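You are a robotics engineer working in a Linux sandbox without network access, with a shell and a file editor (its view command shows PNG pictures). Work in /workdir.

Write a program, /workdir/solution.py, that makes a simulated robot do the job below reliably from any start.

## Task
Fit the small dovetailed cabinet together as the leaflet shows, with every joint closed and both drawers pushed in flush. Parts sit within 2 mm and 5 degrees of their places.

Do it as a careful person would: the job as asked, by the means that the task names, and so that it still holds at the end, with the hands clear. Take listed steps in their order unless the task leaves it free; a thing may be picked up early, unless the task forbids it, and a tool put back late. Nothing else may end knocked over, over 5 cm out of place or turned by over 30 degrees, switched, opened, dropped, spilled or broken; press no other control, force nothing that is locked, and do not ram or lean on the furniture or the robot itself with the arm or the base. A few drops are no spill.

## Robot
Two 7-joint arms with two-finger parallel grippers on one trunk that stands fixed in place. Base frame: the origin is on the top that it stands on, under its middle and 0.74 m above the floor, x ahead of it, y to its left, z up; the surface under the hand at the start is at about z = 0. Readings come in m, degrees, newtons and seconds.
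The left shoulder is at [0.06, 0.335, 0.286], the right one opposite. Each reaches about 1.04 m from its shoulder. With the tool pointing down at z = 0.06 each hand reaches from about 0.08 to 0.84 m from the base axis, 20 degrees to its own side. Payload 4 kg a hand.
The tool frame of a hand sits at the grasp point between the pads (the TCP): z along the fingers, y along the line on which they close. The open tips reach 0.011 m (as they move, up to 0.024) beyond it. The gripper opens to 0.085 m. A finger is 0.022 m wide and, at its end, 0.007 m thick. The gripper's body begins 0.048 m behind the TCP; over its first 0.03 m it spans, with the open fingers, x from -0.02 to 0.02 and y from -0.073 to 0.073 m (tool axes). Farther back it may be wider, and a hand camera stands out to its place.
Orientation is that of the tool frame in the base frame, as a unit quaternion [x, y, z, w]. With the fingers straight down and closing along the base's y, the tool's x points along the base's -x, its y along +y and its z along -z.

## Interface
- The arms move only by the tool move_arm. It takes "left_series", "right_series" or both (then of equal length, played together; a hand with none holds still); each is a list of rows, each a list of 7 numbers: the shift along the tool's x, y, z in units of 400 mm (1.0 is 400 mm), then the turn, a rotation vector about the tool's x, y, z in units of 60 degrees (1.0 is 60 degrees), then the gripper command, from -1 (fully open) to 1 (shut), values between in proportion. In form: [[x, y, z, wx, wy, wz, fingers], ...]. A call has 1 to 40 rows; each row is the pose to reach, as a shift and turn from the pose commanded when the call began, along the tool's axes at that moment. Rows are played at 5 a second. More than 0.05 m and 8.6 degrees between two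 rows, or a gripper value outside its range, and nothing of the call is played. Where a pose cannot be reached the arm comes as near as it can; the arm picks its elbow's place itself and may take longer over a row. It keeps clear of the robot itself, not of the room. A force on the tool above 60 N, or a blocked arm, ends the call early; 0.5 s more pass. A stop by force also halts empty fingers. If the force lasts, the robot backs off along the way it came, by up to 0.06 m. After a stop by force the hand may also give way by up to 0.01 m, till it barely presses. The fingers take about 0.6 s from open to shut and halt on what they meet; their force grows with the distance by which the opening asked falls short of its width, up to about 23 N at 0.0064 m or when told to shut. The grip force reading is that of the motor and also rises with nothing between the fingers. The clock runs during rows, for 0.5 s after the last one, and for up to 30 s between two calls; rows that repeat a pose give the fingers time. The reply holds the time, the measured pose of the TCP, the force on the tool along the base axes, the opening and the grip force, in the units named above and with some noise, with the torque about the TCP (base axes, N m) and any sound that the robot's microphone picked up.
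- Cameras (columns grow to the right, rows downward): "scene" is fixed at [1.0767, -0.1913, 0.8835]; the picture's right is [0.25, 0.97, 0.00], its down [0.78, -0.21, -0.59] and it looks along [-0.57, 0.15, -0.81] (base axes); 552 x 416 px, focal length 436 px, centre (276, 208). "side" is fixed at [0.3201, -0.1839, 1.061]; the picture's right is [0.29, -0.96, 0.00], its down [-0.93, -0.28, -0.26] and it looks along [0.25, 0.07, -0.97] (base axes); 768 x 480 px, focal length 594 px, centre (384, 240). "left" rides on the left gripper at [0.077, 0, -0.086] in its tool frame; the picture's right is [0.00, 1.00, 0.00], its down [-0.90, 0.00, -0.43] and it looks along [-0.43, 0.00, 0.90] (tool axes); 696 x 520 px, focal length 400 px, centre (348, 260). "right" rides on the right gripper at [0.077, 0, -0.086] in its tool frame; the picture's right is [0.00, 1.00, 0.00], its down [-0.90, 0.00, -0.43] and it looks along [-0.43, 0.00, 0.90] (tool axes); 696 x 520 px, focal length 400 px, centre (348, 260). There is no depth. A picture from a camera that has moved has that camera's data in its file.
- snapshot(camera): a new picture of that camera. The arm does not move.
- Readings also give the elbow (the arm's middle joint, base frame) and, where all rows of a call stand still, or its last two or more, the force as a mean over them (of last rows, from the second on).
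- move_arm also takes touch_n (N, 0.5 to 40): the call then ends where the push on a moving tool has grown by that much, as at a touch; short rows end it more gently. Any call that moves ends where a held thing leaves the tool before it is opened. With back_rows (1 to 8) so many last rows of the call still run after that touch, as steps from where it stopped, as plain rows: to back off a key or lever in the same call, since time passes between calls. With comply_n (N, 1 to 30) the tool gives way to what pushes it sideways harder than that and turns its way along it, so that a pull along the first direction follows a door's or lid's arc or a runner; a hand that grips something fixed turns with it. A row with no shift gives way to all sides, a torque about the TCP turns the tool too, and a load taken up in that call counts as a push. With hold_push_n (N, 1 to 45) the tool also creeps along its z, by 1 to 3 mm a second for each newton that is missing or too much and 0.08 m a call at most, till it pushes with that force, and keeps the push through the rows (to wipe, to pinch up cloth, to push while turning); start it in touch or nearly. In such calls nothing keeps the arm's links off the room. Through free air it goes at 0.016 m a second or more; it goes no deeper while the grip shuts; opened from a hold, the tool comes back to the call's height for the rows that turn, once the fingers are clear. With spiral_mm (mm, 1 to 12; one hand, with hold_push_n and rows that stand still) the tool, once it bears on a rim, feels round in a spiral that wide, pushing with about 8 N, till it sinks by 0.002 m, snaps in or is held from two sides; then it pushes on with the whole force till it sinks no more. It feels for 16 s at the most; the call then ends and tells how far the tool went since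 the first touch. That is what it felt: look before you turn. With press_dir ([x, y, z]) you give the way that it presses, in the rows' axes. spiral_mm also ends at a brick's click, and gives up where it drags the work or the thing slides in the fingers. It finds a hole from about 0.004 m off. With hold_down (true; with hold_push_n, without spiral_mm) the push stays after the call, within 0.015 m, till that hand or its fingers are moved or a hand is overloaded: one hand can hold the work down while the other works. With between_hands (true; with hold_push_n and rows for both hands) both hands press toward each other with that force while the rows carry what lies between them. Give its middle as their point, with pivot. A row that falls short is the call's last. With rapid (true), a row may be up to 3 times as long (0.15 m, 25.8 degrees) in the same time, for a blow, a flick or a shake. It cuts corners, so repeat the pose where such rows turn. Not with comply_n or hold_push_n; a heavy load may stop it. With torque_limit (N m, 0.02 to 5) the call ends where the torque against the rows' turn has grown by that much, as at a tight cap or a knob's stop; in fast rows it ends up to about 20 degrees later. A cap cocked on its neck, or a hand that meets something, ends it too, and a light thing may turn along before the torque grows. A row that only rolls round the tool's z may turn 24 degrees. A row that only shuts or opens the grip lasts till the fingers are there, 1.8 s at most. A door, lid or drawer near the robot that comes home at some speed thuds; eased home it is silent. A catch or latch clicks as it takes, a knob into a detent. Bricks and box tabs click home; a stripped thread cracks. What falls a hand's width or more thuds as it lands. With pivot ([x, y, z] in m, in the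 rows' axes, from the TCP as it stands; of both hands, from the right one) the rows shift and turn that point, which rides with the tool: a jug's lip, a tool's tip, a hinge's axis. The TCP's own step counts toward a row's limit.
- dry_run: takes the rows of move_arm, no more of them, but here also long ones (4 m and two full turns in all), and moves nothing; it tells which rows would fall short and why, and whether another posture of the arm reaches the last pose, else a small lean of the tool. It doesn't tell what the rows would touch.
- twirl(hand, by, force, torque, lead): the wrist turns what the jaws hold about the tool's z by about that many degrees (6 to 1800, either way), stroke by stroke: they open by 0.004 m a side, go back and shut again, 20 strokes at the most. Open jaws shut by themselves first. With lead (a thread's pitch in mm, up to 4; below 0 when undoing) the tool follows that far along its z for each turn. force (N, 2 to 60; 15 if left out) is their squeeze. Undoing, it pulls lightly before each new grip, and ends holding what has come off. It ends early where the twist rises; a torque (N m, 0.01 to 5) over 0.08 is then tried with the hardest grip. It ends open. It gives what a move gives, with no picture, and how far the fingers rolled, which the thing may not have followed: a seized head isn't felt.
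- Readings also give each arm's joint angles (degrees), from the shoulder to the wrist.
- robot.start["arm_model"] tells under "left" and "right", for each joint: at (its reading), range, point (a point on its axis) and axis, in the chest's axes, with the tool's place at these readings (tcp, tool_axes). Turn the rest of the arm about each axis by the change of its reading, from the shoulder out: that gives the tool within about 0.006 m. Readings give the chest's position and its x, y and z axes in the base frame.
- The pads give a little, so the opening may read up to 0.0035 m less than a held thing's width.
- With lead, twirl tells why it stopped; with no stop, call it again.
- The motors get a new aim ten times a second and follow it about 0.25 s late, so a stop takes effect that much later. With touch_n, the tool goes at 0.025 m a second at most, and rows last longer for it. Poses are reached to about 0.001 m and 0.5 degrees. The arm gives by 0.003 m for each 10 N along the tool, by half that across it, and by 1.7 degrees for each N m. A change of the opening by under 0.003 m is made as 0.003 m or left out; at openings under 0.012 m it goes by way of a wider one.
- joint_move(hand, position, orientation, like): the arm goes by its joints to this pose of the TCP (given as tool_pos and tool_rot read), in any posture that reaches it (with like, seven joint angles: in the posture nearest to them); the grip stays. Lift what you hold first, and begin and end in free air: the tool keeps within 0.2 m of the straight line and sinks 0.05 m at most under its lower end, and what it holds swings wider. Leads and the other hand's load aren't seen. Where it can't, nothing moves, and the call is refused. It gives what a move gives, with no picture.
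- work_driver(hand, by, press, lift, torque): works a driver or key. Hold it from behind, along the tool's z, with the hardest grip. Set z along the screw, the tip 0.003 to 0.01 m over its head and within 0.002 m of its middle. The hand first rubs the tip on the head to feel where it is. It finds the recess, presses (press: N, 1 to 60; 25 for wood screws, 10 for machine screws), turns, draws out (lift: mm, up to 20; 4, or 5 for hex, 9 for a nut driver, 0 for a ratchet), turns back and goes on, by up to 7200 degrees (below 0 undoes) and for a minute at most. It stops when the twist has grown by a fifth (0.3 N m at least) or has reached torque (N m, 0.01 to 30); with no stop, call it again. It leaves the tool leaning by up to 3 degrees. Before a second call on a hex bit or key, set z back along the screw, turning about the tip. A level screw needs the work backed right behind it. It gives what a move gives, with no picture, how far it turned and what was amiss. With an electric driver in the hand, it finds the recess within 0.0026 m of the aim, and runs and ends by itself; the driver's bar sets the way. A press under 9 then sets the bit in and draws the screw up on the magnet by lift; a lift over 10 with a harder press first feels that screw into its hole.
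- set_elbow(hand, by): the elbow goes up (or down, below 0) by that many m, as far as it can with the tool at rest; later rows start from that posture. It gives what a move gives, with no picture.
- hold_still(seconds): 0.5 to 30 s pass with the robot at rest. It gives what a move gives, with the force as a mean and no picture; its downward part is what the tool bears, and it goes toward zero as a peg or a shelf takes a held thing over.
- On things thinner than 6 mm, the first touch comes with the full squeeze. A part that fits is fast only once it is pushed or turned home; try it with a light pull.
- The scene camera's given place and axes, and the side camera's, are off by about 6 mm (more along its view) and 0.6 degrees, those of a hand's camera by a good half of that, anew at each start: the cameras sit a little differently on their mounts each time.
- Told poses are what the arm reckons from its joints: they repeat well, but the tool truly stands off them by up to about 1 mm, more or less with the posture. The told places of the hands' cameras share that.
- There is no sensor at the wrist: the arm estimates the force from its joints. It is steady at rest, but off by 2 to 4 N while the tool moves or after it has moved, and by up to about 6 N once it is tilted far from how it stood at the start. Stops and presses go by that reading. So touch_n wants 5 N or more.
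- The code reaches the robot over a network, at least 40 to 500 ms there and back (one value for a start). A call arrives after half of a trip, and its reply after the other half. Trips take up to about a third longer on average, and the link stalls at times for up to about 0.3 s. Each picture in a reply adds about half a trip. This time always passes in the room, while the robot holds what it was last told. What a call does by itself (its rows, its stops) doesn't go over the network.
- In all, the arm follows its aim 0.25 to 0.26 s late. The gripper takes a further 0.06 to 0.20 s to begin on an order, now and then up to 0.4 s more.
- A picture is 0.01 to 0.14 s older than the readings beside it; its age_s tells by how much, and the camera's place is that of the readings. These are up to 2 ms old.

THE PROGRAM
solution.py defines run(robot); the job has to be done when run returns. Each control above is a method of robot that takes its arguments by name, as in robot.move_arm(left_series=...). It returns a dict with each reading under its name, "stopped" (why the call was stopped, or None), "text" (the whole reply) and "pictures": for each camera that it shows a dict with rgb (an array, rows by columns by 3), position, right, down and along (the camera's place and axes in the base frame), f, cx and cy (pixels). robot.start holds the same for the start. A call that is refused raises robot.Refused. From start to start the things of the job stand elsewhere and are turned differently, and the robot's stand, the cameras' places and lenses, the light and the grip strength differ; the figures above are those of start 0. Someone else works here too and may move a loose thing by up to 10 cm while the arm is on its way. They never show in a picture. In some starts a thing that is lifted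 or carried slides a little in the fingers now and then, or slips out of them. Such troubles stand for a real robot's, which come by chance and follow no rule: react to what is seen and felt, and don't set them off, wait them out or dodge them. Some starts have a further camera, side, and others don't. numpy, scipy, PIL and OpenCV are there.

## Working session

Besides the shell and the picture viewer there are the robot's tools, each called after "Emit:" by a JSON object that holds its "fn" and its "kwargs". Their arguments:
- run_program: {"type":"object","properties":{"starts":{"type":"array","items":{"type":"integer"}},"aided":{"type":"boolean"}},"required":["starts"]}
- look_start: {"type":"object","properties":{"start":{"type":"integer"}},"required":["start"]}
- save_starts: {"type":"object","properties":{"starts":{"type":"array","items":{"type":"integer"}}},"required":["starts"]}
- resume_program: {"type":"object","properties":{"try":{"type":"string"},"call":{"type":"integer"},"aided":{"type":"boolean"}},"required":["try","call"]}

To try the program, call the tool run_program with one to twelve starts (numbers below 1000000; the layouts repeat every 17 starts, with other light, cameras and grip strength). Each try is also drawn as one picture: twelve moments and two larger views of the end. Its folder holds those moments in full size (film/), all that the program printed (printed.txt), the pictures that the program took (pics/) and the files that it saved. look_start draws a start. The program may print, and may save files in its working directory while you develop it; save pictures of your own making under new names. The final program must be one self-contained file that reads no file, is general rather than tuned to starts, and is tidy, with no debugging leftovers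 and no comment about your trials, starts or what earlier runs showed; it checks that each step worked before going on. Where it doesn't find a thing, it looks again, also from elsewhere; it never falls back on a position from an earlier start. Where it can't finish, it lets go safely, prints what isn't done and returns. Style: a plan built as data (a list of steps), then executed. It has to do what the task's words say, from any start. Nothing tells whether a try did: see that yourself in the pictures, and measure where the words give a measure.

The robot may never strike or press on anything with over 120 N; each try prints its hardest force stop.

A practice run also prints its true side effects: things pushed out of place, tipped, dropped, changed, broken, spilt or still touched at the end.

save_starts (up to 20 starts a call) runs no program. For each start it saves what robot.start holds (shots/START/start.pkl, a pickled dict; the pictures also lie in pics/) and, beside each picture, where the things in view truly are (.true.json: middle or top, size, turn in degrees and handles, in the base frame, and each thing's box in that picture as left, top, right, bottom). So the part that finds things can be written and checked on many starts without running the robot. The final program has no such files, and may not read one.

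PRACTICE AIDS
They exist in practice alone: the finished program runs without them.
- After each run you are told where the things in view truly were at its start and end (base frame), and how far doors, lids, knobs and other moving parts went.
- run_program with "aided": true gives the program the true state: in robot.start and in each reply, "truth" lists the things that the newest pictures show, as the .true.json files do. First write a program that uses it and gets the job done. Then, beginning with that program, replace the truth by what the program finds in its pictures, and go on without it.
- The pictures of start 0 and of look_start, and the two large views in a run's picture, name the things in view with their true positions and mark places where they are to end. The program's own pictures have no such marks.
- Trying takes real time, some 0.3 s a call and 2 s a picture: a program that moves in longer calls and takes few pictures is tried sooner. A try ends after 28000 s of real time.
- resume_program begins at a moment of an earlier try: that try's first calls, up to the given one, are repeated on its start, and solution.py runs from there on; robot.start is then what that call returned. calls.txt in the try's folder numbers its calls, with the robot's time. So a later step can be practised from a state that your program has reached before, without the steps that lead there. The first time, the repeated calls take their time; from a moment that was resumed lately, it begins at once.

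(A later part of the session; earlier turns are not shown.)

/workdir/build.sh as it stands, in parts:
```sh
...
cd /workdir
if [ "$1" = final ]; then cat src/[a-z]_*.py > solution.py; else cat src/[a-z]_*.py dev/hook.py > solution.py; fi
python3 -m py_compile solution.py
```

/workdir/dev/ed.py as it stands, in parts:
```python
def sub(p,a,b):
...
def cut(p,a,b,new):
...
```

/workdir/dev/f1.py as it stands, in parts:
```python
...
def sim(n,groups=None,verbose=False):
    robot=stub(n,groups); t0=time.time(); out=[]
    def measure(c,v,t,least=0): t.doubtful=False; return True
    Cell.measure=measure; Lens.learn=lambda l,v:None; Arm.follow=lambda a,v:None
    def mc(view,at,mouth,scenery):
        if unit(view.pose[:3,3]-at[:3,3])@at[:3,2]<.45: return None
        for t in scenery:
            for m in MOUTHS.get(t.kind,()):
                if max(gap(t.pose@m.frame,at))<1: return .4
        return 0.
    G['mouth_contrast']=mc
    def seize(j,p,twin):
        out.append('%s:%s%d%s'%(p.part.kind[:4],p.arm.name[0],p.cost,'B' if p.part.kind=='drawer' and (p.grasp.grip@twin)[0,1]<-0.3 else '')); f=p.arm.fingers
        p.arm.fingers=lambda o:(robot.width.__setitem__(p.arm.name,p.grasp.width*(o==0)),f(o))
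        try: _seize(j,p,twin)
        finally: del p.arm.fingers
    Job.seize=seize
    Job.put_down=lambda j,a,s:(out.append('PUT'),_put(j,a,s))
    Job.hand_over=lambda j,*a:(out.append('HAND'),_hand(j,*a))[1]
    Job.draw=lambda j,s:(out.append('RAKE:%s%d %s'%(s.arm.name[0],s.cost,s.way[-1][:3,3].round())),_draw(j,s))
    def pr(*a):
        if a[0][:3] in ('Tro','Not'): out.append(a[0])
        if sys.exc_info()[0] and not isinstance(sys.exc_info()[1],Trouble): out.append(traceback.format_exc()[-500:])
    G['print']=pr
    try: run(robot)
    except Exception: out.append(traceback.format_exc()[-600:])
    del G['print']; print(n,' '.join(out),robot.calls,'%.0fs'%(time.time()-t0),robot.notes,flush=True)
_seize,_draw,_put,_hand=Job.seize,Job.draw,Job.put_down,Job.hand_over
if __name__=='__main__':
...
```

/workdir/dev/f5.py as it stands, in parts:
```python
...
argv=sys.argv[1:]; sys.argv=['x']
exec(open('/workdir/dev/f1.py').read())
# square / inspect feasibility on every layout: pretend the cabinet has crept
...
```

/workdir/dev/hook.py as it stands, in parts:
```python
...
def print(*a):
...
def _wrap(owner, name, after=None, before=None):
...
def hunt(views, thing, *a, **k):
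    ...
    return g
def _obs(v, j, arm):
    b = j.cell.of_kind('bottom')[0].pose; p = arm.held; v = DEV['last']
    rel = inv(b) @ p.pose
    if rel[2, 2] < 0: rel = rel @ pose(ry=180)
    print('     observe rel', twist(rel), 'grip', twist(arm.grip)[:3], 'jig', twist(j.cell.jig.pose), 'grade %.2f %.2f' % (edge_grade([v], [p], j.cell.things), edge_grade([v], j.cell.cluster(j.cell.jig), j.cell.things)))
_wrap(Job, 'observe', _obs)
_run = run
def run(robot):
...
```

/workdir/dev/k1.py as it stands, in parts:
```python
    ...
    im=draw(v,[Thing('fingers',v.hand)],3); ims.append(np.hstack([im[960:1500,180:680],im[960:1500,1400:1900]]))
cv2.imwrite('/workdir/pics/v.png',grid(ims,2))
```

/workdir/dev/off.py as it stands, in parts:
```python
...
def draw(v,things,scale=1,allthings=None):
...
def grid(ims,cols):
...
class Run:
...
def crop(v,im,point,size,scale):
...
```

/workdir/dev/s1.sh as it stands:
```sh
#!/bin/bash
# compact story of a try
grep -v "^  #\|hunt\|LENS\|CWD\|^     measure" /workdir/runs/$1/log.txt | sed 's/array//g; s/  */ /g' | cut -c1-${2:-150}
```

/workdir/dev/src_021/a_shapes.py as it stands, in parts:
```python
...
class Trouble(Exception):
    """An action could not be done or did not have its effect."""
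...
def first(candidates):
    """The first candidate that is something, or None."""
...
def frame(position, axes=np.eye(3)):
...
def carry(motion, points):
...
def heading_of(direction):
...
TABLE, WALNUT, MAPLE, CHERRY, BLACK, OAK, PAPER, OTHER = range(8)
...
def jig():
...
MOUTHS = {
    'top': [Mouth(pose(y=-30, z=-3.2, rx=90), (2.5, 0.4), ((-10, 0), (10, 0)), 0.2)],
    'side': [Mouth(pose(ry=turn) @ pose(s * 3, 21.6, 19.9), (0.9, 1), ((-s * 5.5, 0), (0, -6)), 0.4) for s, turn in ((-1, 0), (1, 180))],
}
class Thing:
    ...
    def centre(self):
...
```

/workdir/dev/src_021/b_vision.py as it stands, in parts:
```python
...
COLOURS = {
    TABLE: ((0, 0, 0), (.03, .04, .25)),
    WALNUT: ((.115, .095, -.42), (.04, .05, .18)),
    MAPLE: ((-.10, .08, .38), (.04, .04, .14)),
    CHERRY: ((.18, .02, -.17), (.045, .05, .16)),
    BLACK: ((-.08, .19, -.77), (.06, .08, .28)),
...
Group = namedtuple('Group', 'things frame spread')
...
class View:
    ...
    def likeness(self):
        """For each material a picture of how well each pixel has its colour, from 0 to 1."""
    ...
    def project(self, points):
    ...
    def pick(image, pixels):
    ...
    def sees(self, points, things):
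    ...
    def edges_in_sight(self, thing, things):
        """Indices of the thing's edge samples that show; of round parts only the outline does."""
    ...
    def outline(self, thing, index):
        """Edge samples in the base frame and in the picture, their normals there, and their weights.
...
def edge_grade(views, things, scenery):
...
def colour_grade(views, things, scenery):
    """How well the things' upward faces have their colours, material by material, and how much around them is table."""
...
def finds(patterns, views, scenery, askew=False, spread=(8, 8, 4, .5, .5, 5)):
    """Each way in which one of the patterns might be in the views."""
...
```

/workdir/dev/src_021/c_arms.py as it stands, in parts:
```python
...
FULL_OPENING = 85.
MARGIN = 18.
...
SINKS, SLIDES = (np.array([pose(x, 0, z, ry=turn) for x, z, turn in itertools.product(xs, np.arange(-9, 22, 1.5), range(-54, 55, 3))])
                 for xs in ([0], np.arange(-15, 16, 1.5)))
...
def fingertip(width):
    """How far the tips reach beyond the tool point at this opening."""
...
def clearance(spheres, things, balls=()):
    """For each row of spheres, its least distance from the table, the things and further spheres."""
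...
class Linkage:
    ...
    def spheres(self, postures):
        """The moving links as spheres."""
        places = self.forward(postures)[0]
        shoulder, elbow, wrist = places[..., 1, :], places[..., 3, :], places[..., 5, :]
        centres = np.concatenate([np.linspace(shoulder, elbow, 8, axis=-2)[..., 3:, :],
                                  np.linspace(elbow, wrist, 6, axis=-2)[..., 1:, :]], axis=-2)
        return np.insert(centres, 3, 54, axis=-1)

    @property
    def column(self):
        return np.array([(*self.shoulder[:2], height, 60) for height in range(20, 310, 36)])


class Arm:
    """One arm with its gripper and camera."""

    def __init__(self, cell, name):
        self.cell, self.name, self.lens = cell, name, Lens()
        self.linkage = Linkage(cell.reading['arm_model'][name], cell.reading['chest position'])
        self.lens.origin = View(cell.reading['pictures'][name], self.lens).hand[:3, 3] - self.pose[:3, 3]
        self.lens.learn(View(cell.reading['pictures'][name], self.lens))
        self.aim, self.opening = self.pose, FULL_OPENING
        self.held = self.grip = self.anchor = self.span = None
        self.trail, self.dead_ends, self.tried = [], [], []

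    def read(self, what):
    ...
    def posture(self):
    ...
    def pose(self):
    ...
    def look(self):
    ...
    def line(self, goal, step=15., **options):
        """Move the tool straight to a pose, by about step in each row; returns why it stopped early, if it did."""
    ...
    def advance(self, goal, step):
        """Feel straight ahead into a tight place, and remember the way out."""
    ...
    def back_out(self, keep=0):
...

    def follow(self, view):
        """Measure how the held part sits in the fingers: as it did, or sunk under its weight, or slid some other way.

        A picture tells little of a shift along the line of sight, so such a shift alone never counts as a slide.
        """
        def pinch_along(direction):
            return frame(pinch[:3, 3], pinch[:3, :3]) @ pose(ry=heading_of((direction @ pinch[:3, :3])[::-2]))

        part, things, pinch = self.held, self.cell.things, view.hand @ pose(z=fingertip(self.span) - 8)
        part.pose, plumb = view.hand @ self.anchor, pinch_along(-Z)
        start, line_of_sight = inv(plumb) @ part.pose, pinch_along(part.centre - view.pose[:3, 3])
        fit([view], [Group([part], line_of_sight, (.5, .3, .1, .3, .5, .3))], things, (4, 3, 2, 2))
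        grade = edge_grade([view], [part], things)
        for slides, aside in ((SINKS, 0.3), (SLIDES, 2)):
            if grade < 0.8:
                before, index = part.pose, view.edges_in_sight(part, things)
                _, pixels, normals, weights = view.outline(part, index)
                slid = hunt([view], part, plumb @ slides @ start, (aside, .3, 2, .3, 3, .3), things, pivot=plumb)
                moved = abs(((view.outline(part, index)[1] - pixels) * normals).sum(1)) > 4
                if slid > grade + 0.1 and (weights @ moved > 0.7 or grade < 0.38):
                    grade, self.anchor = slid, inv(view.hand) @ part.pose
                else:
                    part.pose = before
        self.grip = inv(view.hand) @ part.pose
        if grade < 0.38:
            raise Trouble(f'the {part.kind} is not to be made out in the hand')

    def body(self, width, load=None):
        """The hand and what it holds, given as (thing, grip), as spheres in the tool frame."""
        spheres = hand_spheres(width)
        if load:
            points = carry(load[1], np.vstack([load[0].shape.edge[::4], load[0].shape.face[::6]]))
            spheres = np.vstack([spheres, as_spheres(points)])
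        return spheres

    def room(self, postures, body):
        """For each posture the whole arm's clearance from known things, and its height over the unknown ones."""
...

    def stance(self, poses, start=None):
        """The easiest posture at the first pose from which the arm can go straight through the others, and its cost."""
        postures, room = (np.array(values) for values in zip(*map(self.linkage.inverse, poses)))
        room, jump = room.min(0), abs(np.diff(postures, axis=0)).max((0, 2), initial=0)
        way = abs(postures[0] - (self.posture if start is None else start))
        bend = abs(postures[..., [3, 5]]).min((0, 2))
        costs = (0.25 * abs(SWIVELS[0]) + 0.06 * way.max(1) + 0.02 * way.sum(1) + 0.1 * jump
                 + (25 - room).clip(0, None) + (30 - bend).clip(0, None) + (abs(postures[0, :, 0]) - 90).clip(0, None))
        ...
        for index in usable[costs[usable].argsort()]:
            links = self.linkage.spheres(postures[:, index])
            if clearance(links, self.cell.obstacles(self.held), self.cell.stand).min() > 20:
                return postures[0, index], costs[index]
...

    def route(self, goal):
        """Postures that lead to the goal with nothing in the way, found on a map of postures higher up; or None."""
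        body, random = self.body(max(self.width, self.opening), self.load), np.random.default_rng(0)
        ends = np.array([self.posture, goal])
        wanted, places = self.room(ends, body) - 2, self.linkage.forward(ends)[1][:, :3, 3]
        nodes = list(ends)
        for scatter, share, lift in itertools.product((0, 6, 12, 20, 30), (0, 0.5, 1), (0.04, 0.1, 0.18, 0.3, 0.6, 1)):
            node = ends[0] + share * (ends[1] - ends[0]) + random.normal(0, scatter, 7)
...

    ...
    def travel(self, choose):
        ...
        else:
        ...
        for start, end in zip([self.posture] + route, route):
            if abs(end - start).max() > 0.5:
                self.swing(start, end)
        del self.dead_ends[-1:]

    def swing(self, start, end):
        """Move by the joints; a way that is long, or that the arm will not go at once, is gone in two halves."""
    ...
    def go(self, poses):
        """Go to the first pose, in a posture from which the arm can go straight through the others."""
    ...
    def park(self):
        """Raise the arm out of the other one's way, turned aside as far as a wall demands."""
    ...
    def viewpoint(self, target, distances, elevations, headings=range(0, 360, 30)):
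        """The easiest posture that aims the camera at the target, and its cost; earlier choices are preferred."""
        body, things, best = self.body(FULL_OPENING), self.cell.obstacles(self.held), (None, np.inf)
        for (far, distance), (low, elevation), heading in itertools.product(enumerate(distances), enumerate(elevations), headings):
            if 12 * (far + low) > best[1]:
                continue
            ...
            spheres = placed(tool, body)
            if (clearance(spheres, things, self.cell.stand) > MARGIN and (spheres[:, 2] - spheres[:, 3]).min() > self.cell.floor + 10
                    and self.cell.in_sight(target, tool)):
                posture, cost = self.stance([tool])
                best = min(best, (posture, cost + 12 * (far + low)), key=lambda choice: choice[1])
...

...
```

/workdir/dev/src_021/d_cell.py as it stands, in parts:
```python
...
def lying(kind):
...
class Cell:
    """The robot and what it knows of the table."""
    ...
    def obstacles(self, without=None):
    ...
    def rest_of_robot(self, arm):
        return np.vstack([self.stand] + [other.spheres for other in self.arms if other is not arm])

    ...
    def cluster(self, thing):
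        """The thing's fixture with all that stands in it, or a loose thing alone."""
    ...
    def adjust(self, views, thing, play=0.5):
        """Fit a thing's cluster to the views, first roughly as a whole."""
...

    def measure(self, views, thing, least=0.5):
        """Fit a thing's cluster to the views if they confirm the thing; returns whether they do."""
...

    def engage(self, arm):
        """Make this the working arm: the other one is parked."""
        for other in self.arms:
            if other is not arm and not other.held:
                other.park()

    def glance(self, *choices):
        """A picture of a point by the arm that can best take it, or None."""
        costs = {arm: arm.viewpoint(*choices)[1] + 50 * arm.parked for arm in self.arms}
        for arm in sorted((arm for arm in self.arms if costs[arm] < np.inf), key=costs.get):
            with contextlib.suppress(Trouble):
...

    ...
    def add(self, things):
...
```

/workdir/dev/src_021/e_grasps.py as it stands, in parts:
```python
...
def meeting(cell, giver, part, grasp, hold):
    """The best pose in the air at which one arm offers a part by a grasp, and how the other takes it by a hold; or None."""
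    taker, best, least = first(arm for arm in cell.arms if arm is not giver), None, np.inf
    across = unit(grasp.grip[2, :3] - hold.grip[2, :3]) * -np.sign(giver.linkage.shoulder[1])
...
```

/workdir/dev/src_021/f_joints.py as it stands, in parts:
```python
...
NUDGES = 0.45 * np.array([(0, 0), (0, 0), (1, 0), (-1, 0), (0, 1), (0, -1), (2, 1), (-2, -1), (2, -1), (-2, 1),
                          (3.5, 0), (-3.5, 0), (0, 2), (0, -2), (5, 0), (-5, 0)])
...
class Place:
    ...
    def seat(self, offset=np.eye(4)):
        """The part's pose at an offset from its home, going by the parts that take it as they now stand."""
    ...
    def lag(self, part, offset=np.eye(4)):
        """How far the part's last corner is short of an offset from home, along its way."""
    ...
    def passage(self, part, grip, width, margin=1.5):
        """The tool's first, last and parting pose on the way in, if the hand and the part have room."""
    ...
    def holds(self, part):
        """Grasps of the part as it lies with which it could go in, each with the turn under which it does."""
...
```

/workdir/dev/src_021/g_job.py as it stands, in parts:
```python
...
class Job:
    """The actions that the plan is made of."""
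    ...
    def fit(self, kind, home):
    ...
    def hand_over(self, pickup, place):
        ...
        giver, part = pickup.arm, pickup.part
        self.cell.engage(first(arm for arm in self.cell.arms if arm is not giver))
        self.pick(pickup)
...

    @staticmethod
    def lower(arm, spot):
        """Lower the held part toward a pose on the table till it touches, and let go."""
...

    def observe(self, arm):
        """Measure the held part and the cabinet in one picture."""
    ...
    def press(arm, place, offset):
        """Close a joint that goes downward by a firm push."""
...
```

```bash
cd /workdir && cat > /tmp/e3.py <<'EOF'
exec(open('/workdir/dev/ed.py').read())
cut('c_arms.py',"    def follow(self, view):","    def body(self",
'''    def follow(self, view, *others):
        """Measure how the held part sits in the fingers: as it did, or sunk under its weight, or slid some other way.

        The hand's own picture tells little of a shift along its line of sight, and least for a part that it has edge on.
        Without other views such a shift alone never counts as a slide.
        """
        def pinch_along(direction):
            return frame(pinch[:3, 3], pinch[:3, :3]) @ pose(ry=heading_of((direction @ pinch[:3, :3])[::-2]))

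        part, things, pinch = self.held, self.cell.things, view.hand @ pose(z=fingertip(self.span) - 8)
        part.pose, plumb, views = view.hand @ self.anchor, pinch_along(-Z), [view, *others]
        start, line_of_sight = inv(plumb) @ part.pose, pinch_along(part.centre - view.pose[:3, 3])
        spread = (1.5, .3, 1.5, .3, 2, .3) if others else (.5, .3, .1, .3, .5, .3)
        fit(views, [Group([part], line_of_sight, spread)], things, (4, 3, 2, 2))
        grade, gain = edge_grade(views, [part], things), 0.25 if self.edge_on and not others else 0.1
        for slides, aside in ((SINKS, 0.3), (SLIDES, 2)):
            if grade < 0.8:
                before, index = part.pose, view.edges_in_sight(part, things)
                _, pixels, normals, weights = view.outline(part, index)
                slid = hunt(views, part, plumb @ slides @ start, (max(aside, spread[0]), .3, 2, .3, 3, .3), things, pivot=plumb)
                moved = abs(((view.outline(part, index)[1] - pixels) * normals).sum(1)) > 4
                if slid > grade + gain and (others or weights @ moved > 0.7 or grade < 0.38):
                    grade, self.anchor = slid, inv(view.hand) @ part.pose
                else:
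                    part.pose = before
        self.grip = inv(view.hand) @ part.pose
        if grade < 0.38:
            raise Trouble(f'the {part.kind} is not to be made out in the hand')

''')
sub('c_arms.py','''    @property
    def load(self):''','''    @property
    def other(self):
        return first(arm for arm in self.cell.arms if arm is not self)

    @property
    def edge_on(self):
        """Whether the camera has hardly more than the edge of what the hand holds."""
        return self.span < 15

    @property
    def load(self):''')
sub('c_arms.py',"    def stance(self, poses, start=None):","    def stance(self, poses, start=None, reserved=np.zeros((0, 4))):")
sub('c_arms.py',"if clearance(links, self.cell.obstacles(self.held), self.cell.stand).min() > 20:","if clearance(links, self.cell.obstacles(self.held), np.vstack([self.cell.stand, reserved])).min() > 20:")
sub('c_arms.py','''        body, things, best = self.body(FULL_OPENING), self.cell.obstacles(self.held), (None, np.inf)
''','''        body, things, best = self.body(FULL_OPENING), self.cell.obstacles(self.held), (None, np.inf)
        reserved = np.vstack([self.cell.stand] + [self.other.spheres + (0, 0, sink, 20) for sink in (10, -50) if self.other.held])
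''')
sub('c_arms.py',"if (clearance(spheres, things, self.cell.stand) > MARGIN and (spheres","if (clearance(spheres, things, reserved) > MARGIN and (spheres")
sub('c_arms.py',"posture, cost = self.stance([tool])","posture, cost = self.stance([tool], reserved=reserved)")
sub('c_arms.py',"    def stance(self, poses, start=None, reserved=np.zeros((0, 4))):","    def stance(self, poses, start=None, reserved=None):")
sub('c_arms.py',"np.vstack([self.cell.stand, reserved])).min() > 20:","self.cell.stand if reserved is None else reserved).min() > 20:")
sub('d_cell.py',"        return np.vstack([self.stand] + [other.spheres for other in self.arms if other is not arm])","        return np.vstack([self.stand, arm.other.spheres])")
sub('d_cell.py','''        for other in self.arms:
            if other is not arm and not other.held:
                other.park()
''','''        if not arm.other.held:
            arm.other.park()
''')
sub('d_cell.py','''        """A picture of a point by the arm that can best take it, or None."""
        costs = {arm: arm.viewpoint(*choices)[1] + 50 * arm.parked for arm in self.arms}
        for arm in sorted((arm for arm in self.arms if costs[arm] < np.inf), key=costs.get):''','''        """A picture of a point by the empty hand that can best take it, or None."""
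        costs = {arm: arm.viewpoint(*choices)[1] + 50 * arm.parked for arm in self.arms if not arm.held}
        for arm in sorted((arm for arm in costs if costs[arm] < np.inf), key=costs.get):''')
sub('d_cell.py','''    def measure(self, views, thing, least=0.5):''','''    def align(self, view):
        """Correct the place of a view so that it has the cabinet where another camera has just seen it."""
        members = self.cluster(self.jig)
        seen, others = [copy.copy(thing) for thing in members], [thing for thing in self.things if thing not in members]
        fit([view], [Group(seen, self.bottom.pose, (2, 2, 2, .2, .2, .3))], others, (7, 5, 3, 2, 2))
        view.told = self.jig.pose @ inv(seen[0].pose) @ view.told
        return view

    def measure(self, views, thing, least=0.5):''')
sub('e_grasps.py',"taker, best, least = first(arm for arm in cell.arms if arm is not giver), None, np.inf","taker, best, least = giver.other, None, np.inf")
sub('g_job.py',"self.cell.engage(first(arm for arm in self.cell.arms if arm is not giver))","self.cell.engage(giver.other)")
cut('g_job.py',"    def observe(self, arm):","    @staticmethod\n    def press",
'''    def witness(self, arm, place):
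        """Have the other hand watch a joint from where it sees the held part's flank; returns whether it got there."""
        headings = heading_of(arm.aim[:3, 1]) + np.add.outer((0, 180), (0, 20, -20, 40, -40, 55, -55)).ravel()
        view = self.cell.glance(place.seat(place.joint.gates[-1])[:3, 3], (320, 380, 450), (35, 45, 25), headings)
        arm.line(arm.aim)
        return view is not None

    def observe(self, arm, watched):
        """Measure the held part and the cabinet in one picture, or in two if the other hand watches."""
        cell, views = self.cell, [arm.look()]
        if watched:
            cell.adjust(views, cell.jig, play=0.05)
            views.append(cell.align(arm.other.look()))
        arm.follow(*views)
        cell.adjust(views, cell.jig, play=0.2)

    def insert(self, arm, place):
        """Line the held part up by sight and feel it into its joint, a little aside each time that it catches."""
        part, joint = arm.held, place.joint

        def tool(offset):
            return place.seat(offset) @ inv(arm.grip)

        def way():
            if not (poses := place.passage(part, arm.grip, arm.width, margin=-0.5)):
                raise Trouble(f'the {part.kind} is not held so that it can go in')
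            return poses

        def goes_in(nudge):
            for offset in joint.entry:
                arm.trail.append(arm.aim)
                arm.line(tool(nudge @ offset), 1.2, touch_n=9)
                self.observe(arm, watched)
                if place.lag(part, offset) > 1.8:
                    return False
            return True

        arm.go(way())
        self.observe(arm, watched := arm.edge_on and self.witness(arm, place))
        for gate in joint.gates:
            way()
            arm.advance(tool(gate), 4)
        across = self.cell.bottom.pose[:3, :2].T @ arm.aim[:3, 1]
        for count, steps in enumerate(NUDGES):
            nudge = pose(*steps @ (across[::-1] * (1, -1), across))
            self.observe(arm, watched := watched or (count == 2 and self.witness(arm, place)))
            way()
            arm.line(tool(nudge @ joint.gates[-1]), 4)
            if goes_in(nudge):
                return self.press(arm, place, nudge)
            arm.back_out(len(joint.gates))
        part.oriented = part.kind not in MOUTHS
        raise Trouble(f'the {part.kind} does not go in')

''')
sub('dev/hook.py',"def _obs(v, j, arm):","def _obs(v, j, arm, watched):")
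sub('dev/hook.py',"edge_grade([v], j.cell.cluster(j.cell.jig), j.cell.things)))","edge_grade([v], j.cell.cluster(j.cell.jig), j.cell.things)), 'W' if watched else '')")
sub('dev/hook.py',"_wrap(Job, 'observe', _obs)","_wrap(Job, 'observe', _obs)\n_wrap(Job, 'witness', lambda r, *a: print('WITNESS', r))")
sub('dev/f1.py',"Arm.follow=lambda a,v:None","Arm.follow=lambda a,*v:None; Cell.align=lambda c,v:v")
sub('dev/f1.py',"    def pr(*a):","    Job.witness=lambda j,a,p:(r:=_wit(j,a,p),out.append('W' if r else 'NOWIT'))[0]\n    def pr(*a):")
sub('dev/f1.py',"_seize,_draw","_wit=Job.witness\n_seize,_draw")
sub('dev/f1.py',",'B' if p.part.kind=='drawer' and (p.grasp.grip@twin)[0,1]<-0.3 else ''))",",''))")
EOF
python3 /tmp/e3.py && ./build.sh && cat > dev/fall.sh <<'EOF'
#!/bin/bash
cd /workdir; s=${1:-f1}
OMP_NUM_THREADS=1 python3 dev/$s.py 0 1 2 3 4 5 6 7 8 > /tmp/f1a.txt 2>&1 & OMP_NUM_THREADS=1 python3 dev/$s.py 9 10 11 12 13 14 15 16 > /tmp/f1b.txt 2>&1; wait; cat /tmp/f1a.txt /tmp/f1b.txt | cut -c1-400
EOF
chmod +x dev/fall.sh; dev/fall.sh
```

```text
0 side:r29 side:r38 back:r21 W divi:r32 W top:l55 hand:l58 draw:r83 draw:r88 204 20s []
1 side:r47 side:r76 back:r40 W divi:r33 W top:l71 hand:l49 draw:l57 draw:l105 210 21s []
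2 side:r41 side:r41 back:r25 W divi:r27 W top:r54 hand:r55 draw:r65 draw:l86 206 13s []
3 side:r41 side:r33 back:r25 W divi:r27 W top:l78 hand:r74 draw:r61 draw:r59 208 14s []
4 side:r34 side:r35 back:r26 W Trouble: the left arm has no free way. divi:l53 W top:l45 hand:l67 draw:l55 draw:l68 210 22s []
5 side:r35 side:r78 W back:r28 W divi:r31 W top:l57 hand:l63 draw:l78 draw:l75 211 14s []
6 side:r34 side:r43 back:r30 W Trouble: the left arm has no free way. divi:l51 W top:l47 hand:l54 draw:l67 draw:r79 217 24s []
7 side:r38 side:r53 back:r35 W divi:l41 W top:r42 hand:r53 draw:r47 draw:r79 198 10s []
8 side:r31 side:r39 back:r22 W divi:r32 W RAKE:r84 [ 782. -107.   23.] top:r45 hand:r47 draw:r53 draw:r81 209 48s []
9 side:r31 side:r41 back:r34 W divi:r28 W top:r54 hand:r44 draw:r58 draw:r65 197 9s []
10 side:r41 side:r41 back:r25 W divi:r27 W top:r65 hand:r61 draw:r58 draw:l87 202 13s []
11 side:r34 side:r43 back:r30 W Trouble: the left arm has no free way. divi:l50 W top:r43 hand:r42 draw:r83 draw:r25 PUT draw:r51 230 49s []
12 side:r31 side:r39 back:r22 W divi:r32 W top:r38 hand:r43 draw:r89 draw:r130 209 37s []
13 side:r31 side:r44 back:r35 W divi:r35 W top:l57 hand:l59 draw:l61 draw:l92 196 14s []
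14 side:r48 side:r47 back:r30 W divi:r30 W top:l81 hand:l44 draw:l69 draw:l79 204 10s []
15 side:r45 side:r48 back:r30 W divi:r30 W top:r46 hand:r47 draw:r60 draw:r67 202 8s []
16 side:r31 side:r41 back:r34 W divi:r28 W top:r50 hand:r77 PUT hand:r98 draw:l93 draw:l67 220 28s []
```

```bash
cd /workdir && cat > /tmp/d1.py <<'EOF'
import sys
argv=sys.argv[1:]; sys.argv=['x']
exec(open('/workdir/dev/f1.py').read())
_route=Arm.route
def route(a,goal):
    r=_route(a,goal)
    if a.name=='left': P(a.name,'from',a.posture.round(),'to',goal.round(),'room',a.room(np.array([a.posture,goal]),a.body(85))[:,0].round(), 'other',a.other.posture.round(),[x.round().tolist() for x in r[:-1]] if r else None)
    return r
Arm.route=route
for n in argv: sim(int(n))
EOF
python3 /tmp/d1.py 4 2>&1 | head -9 | cut -c1-330; grep -n -B6 "no free way" runs/021_start120/log.txt | cut -c1-170
```

```text
left from [-35.  33. -70.  93.  32.  76. 140.] to [  0.  -5.   0.  60.   0.  60. 140.] room [48. 44.] other [ 18.  22. -20.  80.   8.  80. 142.] []
left from [ -0.  -5.  -0.  60.  -0.  60. 140.] to [ 66.  14. -38. 119.  41.  65.  53.] room [44. 35.] other [ 54.  30.  -0. 105.  -0.  45.  36.] [[59.0, -33.0, -55.0, 110.0, 72.0, 68.0, 81.0]]
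left from [ 66.  14. -38. 119.  41.  65.  53.] to [ 0. -5.  0. 60.  0. 60. 53.] room [35. 44.] other [ 54.  29.  -0. 104.  -0.  46.  36.] None
left from [ 66.  14. -38. 119.  41.  65.  53.] to [ 0. -5.  0. 60.  0. 60. 53.] room [35. 44.] other [ 54.  29.  -0. 104.  -0.  46.  36.] None
left from [ 66.  14. -38. 119.  41.  65.  53.] to [ 0. -5.  0. 60.  0. 60. 53.] room [35. 44.] other [ 54.  29.  -0. 104.  -0.  46.  36.] None
left from [ 66.  14. -38. 119.  41.  65.  53.] to [ 0. -5.  0. 60.  0. 60. 53.] room [35. 44.] other [ 54.  29.  -0. 104.  -0.  46.  36.] None
left from [ 66.  14. -38. 119.  41.  65.  53.] to [ 0. -5.  0. 60.  0. 60. 53.] room [35. 44.] other [ 54.  29.  -0. 104.  -0.  46.  36.] None
left from [ 66.  14. -38. 119.  41.  65.  53.] to [ 0. -5.  0. 60.  0. 60. 53.] room [35. 44.] other [ 54.  29.  -0. 104.  -0.  46.  36.] None
left from [ 66.  14. -38. 119.  41.  65.  53.] to [ 0. -5.  0. 60.  0. 60. 53.] room [35. 44.] other [ 54.  29.  -0. 104.  -0.  46.  36.] None
209-  #135 r joint  [ -92.7 -113.4  107.5] q [ -18.  -35. -143.  116.   -4.   56.   43.] dq 1 w 85.1 t 262   
210-  #136 r move_  [ -93.  -113.6  107.8] F [-1.9 -2.5  2.6] w 85.1 t 263   
211-  #137 r look 36 
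212-     measure top [  13.96 -149.01    5.72   -0.14    0.06 -122.88] grade 0.90
213-ORIENT top {0: np.float32(1.4758539), 3: np.float32(0.14850855)}
214-PICK top left cost 75 w 60 open 80 lean 0 grip [ 0.  0. 19.] at [  14. -149.    6.] 
215:Trouble: the right arm has no free way.
```

```bash
cd /workdir && cat > /tmp/e4.py <<'EOF'
exec(open('/workdir/dev/ed.py').read())
sub('c_arms.py',"self.trail, self.dead_ends, self.tried = [], [], []","self.trail, self.visited, self.dead_ends, self.tried = [], [], [], []")
sub('c_arms.py','''        """Postures that lead to the goal with nothing in the way, found on a map of postures higher up; or None."""
        body, random = self.body(max(self.width, self.opening), self.load), np.random.default_rng(0)''','''        """Postures that lead to the goal with nothing in the way, by way of recent ones and ones higher up; or None."""
        body, random = self.body(max(self.width, self.opening), self.load), np.random.default_rng(len(self.dead_ends))''')
sub('c_arms.py',"        nodes = list(ends)\n","        nodes = [*ends, *self.visited[-8:]]\n")
sub('c_arms.py','''            if abs(end - start).max() > 0.5:
                self.swing(start, end)''','''            if abs(end - start).max() > 0.5:
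                self.visited.append(start)
                self.swing(start, end)''')
sub('c_arms.py',"(0, 0, sink, 20) for sink","(0, 0, sink, 35) for sink")
EOF
python3 /tmp/e4.py && ./build.sh && dev/fall.sh; dev/s1.sh 021_start119 200 | head -12;  grep -n -B8 "Trouble" runs/021_start131/log.txt | cut -c1-170
```

```text
0 side:r29 side:r38 back:r21 W divi:r32 W top:l55 hand:l58 draw:r83 draw:r88 202 23s []
1 side:r47 side:r76 back:r40 W divi:r33 W top:l71 hand:l49 draw:l57 draw:l105 209 24s []
2 side:r41 side:r41 back:r25 W divi:r27 W top:r54 hand:r55 draw:r65 draw:l86 204 13s []
3 side:r41 side:r33 back:r25 W divi:r27 W top:l78 hand:r74 draw:r61 draw:r59 204 12s []
4 side:r34 side:r35 back:r26 W divi:r27 W top:r42 hand:r88 W draw:l56 draw:l67 202 12s []
5 side:r35 side:r78 W back:r28 W divi:r31 W top:l57 hand:l63 draw:l78 draw:l75 216 16s []
6 side:r34 side:r43 back:r30 W divi:r31 W top:l47 hand:l54 draw:l67 draw:r79 205 11s []
7 side:r38 side:r53 back:r35 W divi:l41 W top:r42 hand:r53 draw:r47 draw:r79 198 10s []
8 side:r31 side:r39 back:r22 W divi:r32 W RAKE:r84 [ 782. -107.   23.] top:r45 hand:r47 draw:r53 draw:r81 208 49s []
9 side:r31 side:r41 back:r34 W divi:r28 W top:r54 hand:r44 draw:r58 draw:r65 197 9s []
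10 side:r41 side:r41 back:r25 W divi:r27 W top:r65 hand:r61 draw:r58 draw:l87 202 14s []
11 side:r34 side:r43 back:r30 W divi:r31 W top:r43 hand:r42 draw:r83 draw:r25 PUT draw:r51 219 40s []
12 side:r31 side:r39 back:r22 W divi:r32 W top:r38 hand:r43 draw:r89 draw:r130 209 38s []
13 side:r31 side:r44 back:r35 W divi:r35 W top:l57 hand:l59 draw:l61 draw:l92 196 13s []
14 side:r48 side:r47 back:r30 W divi:r30 W top:l81 hand:l44 draw:l69 draw:l79 204 10s []
15 side:r45 side:r48 back:r30 W divi:r30 W top:r46 hand:r47 draw:r60 draw:r67 202 9s []
16 side:r31 side:r41 back:r34 W divi:r28 W top:r50 hand:r77 PUT hand:r98 draw:l93 draw:l67 221 29s []
===== find_jig 
===== find_leaflet 
===== find_parts 
Trouble: not to be seen: drawer.
===== recover 
INSPECT [('jig', ([17. , 19.7])), ('bottom', ([29.6, 35.1]))] 0.33221983959503637
===== find_parts 
FOUND [('jig', [530.0, 45.0, 0.0], 0), ('leaflet', [594.0, 361.0, -2.0], 3), ('wide rack', [301.0, -36.0, 1.0], 0), ('long rack', [302.0, 116.0, -1.0], 0), ('drawer', [639.0, -90.0, 20.0], 141), ('top
===== fit ('side',)
ORIENT side {0: np.float32(3.181987), 1: np.float32(0.124370456), 2: np.float32(0.0845594), 3: np.float32(0.25919846)}
ORIENT side {0: np.float32(2.2957659), 1: np.float32(0.38452223), 2: np.float32(0.47456524), 3: np.float32(0.15628152)}
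PICK side right cost 37 w 60 open 80 lean 0 grip [ 0. -0. 26.] at [355. -35. 36.] 
306-  #182 r move_  [580.3  -6.7 157.6] F [ 0.6 -0.5 -2.4] w 75.6 t 321   CPU 16
307-  #183 r joint  [598.3 143.3 110. ] q [41. 73. -2. 16.  2. 91. 72.] dq 2 w 75.6 t 324   
308-  #184 r look 52 
309-     measure drawer [ 602.43  134.9    20.82   -0.01    0.06 -156.42] grade 0.76
310-  #185 r move_ {'touch_n': 9} [598.8 142.5  80.8] F [0.5 0.4 1.1] w 75.6 t 326   
311-  #186 r move_ {'touch_n': 9} [598.6 142.5  45.6] F [-0.3 -1.3  0.5] w 75.6 t 329   
312-  #187 r look 53 
313-     measure drawer [ 602.77  131.88   19.54    0.01    0.   -154.96] grade 0.08
314:Trouble: the drawer is not where it was seen.
```

```bash
cd /workdir && grep -n "look\|=====" runs/021_start119/log.txt | head -40 | tr '\n' ' ' | cut -c1-900; cat > /tmp/d2.py <<'EOF'
exec(open('/workdir/dev/off.py').read())
R=Run(sys.argv[1]); kind=sys.argv[2]; at=np.array(eval(sys.argv[3]),float)
for i in eval(sys.argv[4]):
    v,th=R.view(i); th=[t for t in th if not(t.kind==kind and norm(t.centre-at)<20)]
    u=v.project(at[None])[0][0]; c=sorted(finds(lying(kind)[:None if kind=='handle' else 1],[v],th),key=lambda f:-f.support)
    print(i,'px',u.round(),'dist %.0f'%norm(v.pose[:3,3]-at),'sees',v.sees(at[None]+20*Z,th)[0],[(round(f.grade,2),round(f.support,1),f.things[0].centre.round().tolist()) for f in c[:2]])
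EOF
python3 /tmp/d2.py 021_start119 drawer "809,-163,20" "range(0,26)" | sed 's/np.float64//g'
```

```text
4:===== find_jig  10:  #5 r look 0  14:  #8 r look 1  19:  #12 r look 2  20:===== find_leaflet  23:  #15 r look 3  24:===== find_parts  27:  #18 r look 4  30:  #21 r look 5  33:  #24 r look 6  36:  #27 r look 7  39:  #30 r look 8  42:  #33 r look 9  46:  #37 r look 10  49:  #40 r look 11  53:  #44 r look 12  56:  #47 r look 13  59:  #50 r look 14  62:  #53 r look 15  64:===== recover  68:  #57 r look 16  73:  #61 r look 17  78:  #65 r look 18  83:  #69 r look 19  86:===== find_parts  89:  #72 r look 20  92:  #75 r look 21  95:  #78 r look 22  98:  #81 r look 23  101:  #84 r look 24  104:  #87 r look 25  107:  #90 r look 26  110:  #93 r look 27  114:  #97 r look 28  117:  #100 r look 29  120:  #103 r look 30  122:===== fit ('side',) 126:  #107 r look 31  132:  #111 r look 32  138:  #114 r look 33  
0 px [419. 585.] dist 853 sees False [((0.37), (-0.6), [641.0, -91.0, 20.0]), ((0.19), (-3.6), [289.0, -44.0, 18.0])]
1 px [753. 177.] dist 745 sees False [((0.24), (-3.7), [639.0, -92.0, 20.0]), ((0.24), (-3.7), [639.0, -92.0, 20.0])]
2 px [-50. 393.] dist 949 sees False [((0.84), (6.1), [642.0, -91.0, 20.0]), ((0.6), (3.0), [642.0, -89.0, 19.0])]
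3 px [-16. 207.] dist 857 sees False []
4 px [420. 585.] dist 853 sees False []
5 px [704. 375.] dist 789 sees False []
6 px [-52. 394.] dist 949 sees False [((0.21), (-2.5), [496.0, 87.0, 19.0]), ((0.11), (-4.2), [489.0, 93.0, 17.0])]
7 px [246. 397.] dist 719 sees True [((0.5), (2.0), [812.0, -164.0, 19.0]), ((0.5), (1.9), [812.0, -164.0, 19.0])]
8 px [537. 176.] dist 582 sees True [((0.22), (-3.7), [810.0, -165.0, 19.0]), ((0.22), (-3.7), [810.0, -165.0, 18.0])]
9 px [-31. 266.] dist 745 sees False []
10 px [ 2901. -8000.] dist 547 sees False []
11 px [1445. -351.] dist 705 sees False []
12 px [-10459. -13069.] dist 681 sees False []
13 px [278. 177.] dist 459 sees True [((0.28), (-2.8), [809.0, -163.0, 21.0]), ((0.28), (-2.8), [809.0, -163.0, 21.0])]
14 px [418. 294.] dist 591 sees True [((0.58), (3.6), [809.0, -163.0, 21.0]), ((0.58), (3.6), [811.0, -162.0, 19.0])]
15 px [  29. -129.] dist 437 sees False [((0.06), (-5.9), [584.0, 102.0, 14.0]), ((0.07), (-6.2), [581.0, 104.0, 18.0])]
16 px [ 50. 295.] dist 310 sees True [((0.67), (6.0), [809.0, -163.0, 20.0]), ((0.67), (5.9), [809.0, -163.0, 20.0])]
17 px [ -915. -1455.] dist 307 sees False [((0.09), (-3.0), [599.0, 4.0, 21.0]), ((0.08), (-4.3), [602.0, 3.0, 25.0])]
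18 px [-3483. -4054.] dist 626 sees False []
19 px [-346.   97.] dist 389 sees False []
20 px [ 228. -230.] dist 686 sees False []
21 px [-64. 135.] dist 742 sees False []
22 px [ -59. -688.] dist 654 sees False []
23 px [130. 144.] dist 546 sees True [((0.39), (-0.3), [809.0, -162.0, 21.0]), ((0.39), (-0.3), [809.0, -163.0, 21.0])]
24 px [139. 246.] dist 603 sees True [((0.25), (-2.9), [809.0, -163.0, 21.0]), ((0.25), (-3.0), [809.0, -162.0, 20.0])]
25 px [ -80. -257.] dist 460 sees False []
```

```bash
cd /workdir && cat > /tmp/d3.py <<'EOF'
exec(open('/workdir/dev/off.py').read())
R=Run('021_start119'); at=np.array((809,-163,20.)); ims=[]
for i in (7,8,13,14,16,23):
    v,th=R.view(i); th=[t for t in th if not(t.kind=='drawer' and norm(t.centre-at)<20)]
    c=sorted(finds(lying('drawer')[:1],[v],th),key=lambda f:-f.support)[0]
    print(i,round(c.grade,2),'edge %.2f'%edge_grade([v],c.things,th),np.round(colour_grade([v],c.things,th),2))
    ims.append(crop(v,draw(v,[],2),at,(320,260),2))
cv2.imwrite('/workdir/pics/v.png',grid(ims,3))
EOF
python3 /tmp/d3.py
```

```text
7 0.5 edge 0.83 [0.42 0.91]
8 0.22 edge 0.84 [0.18 0.85]
13 0.28 edge 0.84 [0.23 0.87]
14 0.58 edge 0.85 [0.48 0.84]
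16 0.67 edge 0.88 [0.53 0.88]
23 0.39 edge 0.85 [0.32 0.9 ]
```

View /workdir/pics/v.png

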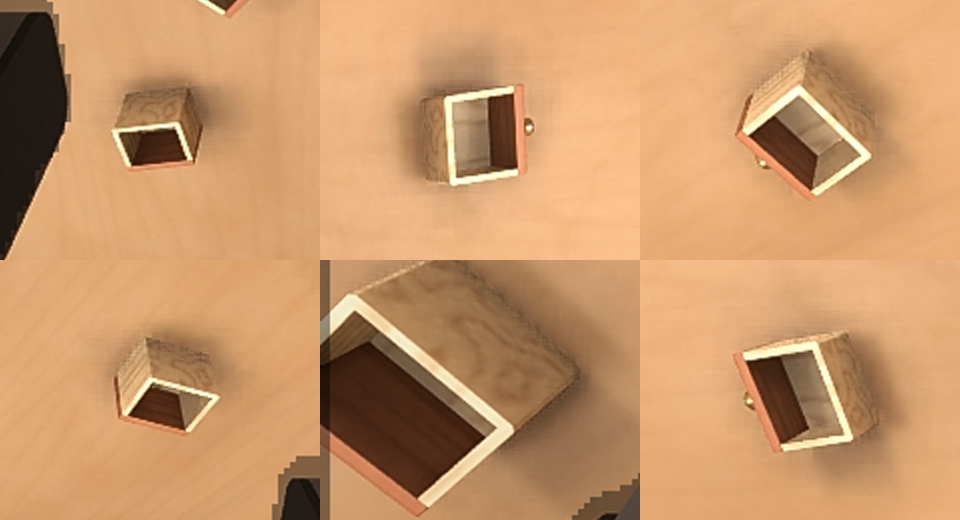

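```bash
cd /workdir && cat > /tmp/d4.py <<'EOF'
exec(open('/workdir/dev/off.py').read())
R=Run('021_start119'); at=np.array((809,-163,20.))
for i in (7,8,13,14,16):
    v,th=R.view(i); th=[t for t in th if not(t.kind=='drawer' and norm(t.centre-at)<20)]
    t=sorted(finds(lying('drawer')[:1],[v],th),key=lambda f:-f.support)[0].things[0]
    for m in (MAPLE,CHERRY):
        up=(t.shape.facing@t.pose[2,:3]>.45)&(t.shape.material==m); p=carry(t.pose,t.shape.face[up]); p=p[v.sees(p,[t])]; u=v.project(p)[0]
        rgb=v.pick(cv2.GaussianBlur(v.rgb,(0,0),.7),u); r,g,b=np.log(rgb+.015).T
        print(i,m,len(p),(np.median(rgb,0)*255).round(),'rel',np.median(np.c_[r-g,b-g,g],0)-v.lens.table_colour,'want',COLOURS[m][0],'like %.2f'%v.pick(v.likeness[m],u).mean())
    print('table',v.lens.table_colour, (np.median(v.rgb[v.free],0)*255).round())
EOF
python3 /tmp/d4.py; cat dev/r5.py dev/r6.py
```

```text
7 2 32 [239. 223. 181.] rel [-0.22  0.12  0.4 ] want (-0.1, 0.08, 0.38) like 0.34
7 3 14 [215. 143. 102.] rel [ 0.11  0.01 -0.04] want (0.18, 0.02, -0.17) like 0.66
table [ 0.28 -0.33 -0.51] [213. 161. 117.]
8 2 32 [254. 251. 209.] rel [-0.27  0.15  0.51] want (-0.1, 0.08, 0.38) like 0.08
8 3 14 [245. 161. 119.] rel [0.13 0.03 0.08] want (0.18, 0.02, -0.17) like 0.60
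table [ 0.28 -0.33 -0.51] [214. 168. 126.]
13 2 32 [254. 248. 203.] rel [-0.26  0.13  0.5 ] want (-0.1, 0.08, 0.38) like 0.12
13 3 14 [238. 152. 104.] rel [ 0.16 -0.02  0.02] want (0.18, 0.02, -0.17) like 0.73
table [ 0.28 -0.33 -0.51] [228. 170. 122.]
14 2 32 [247. 226. 181.] rel [-0.21  0.11  0.41] want (-0.1, 0.08, 0.38) like 0.40
14 3 14 [215. 141.  98.] rel [ 0.14 -0.02 -0.05] want (0.18, 0.02, -0.17) like 0.71
table [ 0.28 -0.33 -0.51] [190. 158. 118.]
16 2 25 [244. 225. 182.] rel [-0.2   0.12  0.41] want (-0.1, 0.08, 0.38) like 0.47
16 3 8 [209. 130.  90.] rel [ 0.18 -0.03 -0.13] want (0.18, 0.02, -0.17) like 0.87
table [ 0.28 -0.33 -0.51] [195. 145.  99.]
# detection regression on recorded overview pictures
exec(open('/workdir/dev/fake.py').read())
import re
def truth(run):
    n=int(re.search(r'start(\d+)',run).group(1)); return layout(n)
def right(t,groups):
    best=None
    for g in groups:
        if g[0].kind==t.kind:
            d,a=gap(g[0].pose,t.pose); d=norm((g[0].centre-t.centre)[:2])
            if t.kind in('wide rack','handle','top'): a=min(gap(g[0].pose@h,t.pose)[1] for h in (HALF_TURNS if t.kind=='top' else HALF_TURNS[:2]))
            if d<22: return 'ok' if a<12 else 'turned'
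    return 'wrong'
out=[]
for run in sys.argv[2:]:
    R=Run(run); G=truth(R.path)
    for i,d in enumerate(R.d[:14]):
        if d['told'][2,3]<390: continue
        v,th=R.view(i); cal=abs(v.lens.mount-np.eye(4)).max()>0
        for kind in ('jig','leaflet','wide rack','long rack','top','drawer','handle'):
            if kind in('jig','leaflet'):
                v.lens.mount=np.eye(4); sc=[] 
            else:
                arm=d['arm']; last=[x for x in R.d if x['arm']==arm][-1]; v.lens.mount,v.lens.bleed=last['mount'],last['bleed']
                sc=[t for g in G if g[0].kind in ('jig','leaflet') or (kind not in FIXTURES and g[0].kind in FIXTURES) for t in g]
            pats=[FIXTURES[kind]] if kind in FIXTURES else [LEAFLET] if kind=='leaflet' else lying(kind)
            for pi,p in enumerate(pats):
              for f in finds([p],[v],sc,**(dict(spread=(20,20,4,.5,.5,8)) if kind=='leaflet' else {})):
                c,s=edge_evidence([v],f.things,sc); own,around=colour_grade([v],f.things,sc)
                if c/s>.45: out.append((os.path.basename(R.path),i,kind,pi,right(f.things[0],G),c,s,own,around,f.things[0].overlap(sc),f.things[0].pose))
pickle.dump(out,open(sys.argv[1],'wb'))
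import pickle,numpy as np,collections,sys
out=pickle.load(open('/tmp/ra.pkl','rb'))+pickle.load(open('/tmp/rb.pkl','rb'))
for kind in ('jig','leaflet','wide rack','long rack','top','drawer','handle'):
    print('==',kind)
    for lab in ('ok','turned','wrong'):
        rows=[o for o in out if o[2]==kind and o[4]==lab]
        best={}
        for o in rows:
            g=o[5]/o[6]*min(1,o[7]/.75)*min(1,o[8]/.4)*(o[9]<.35)
            k=(o[0],o[1]); 
            if k not in best or g>best[k][0]: best[k]=(g,o)
        b=sorted(best.values(),key=lambda e:-e[0])
        if not b: continue
        if lab=='ok': print(lab,len(b),'own',np.round(np.percentile([e[1][7] for e in b if e[1][5]/e[1][6]>.6],[0,10,25,50,90]),2),'grade',np.round(np.percentile([e[0] for e in b],[0,10,25,50,90]),2))
        else: print(lab,len(b),[ '%s/%d p%d g%.2f e%.2f(%.0f) own%.2f'%(o[0][-2:],o[1],o[3],g,o[5]/o[6],o[6],o[7]) for g,o in b[:6]])
```

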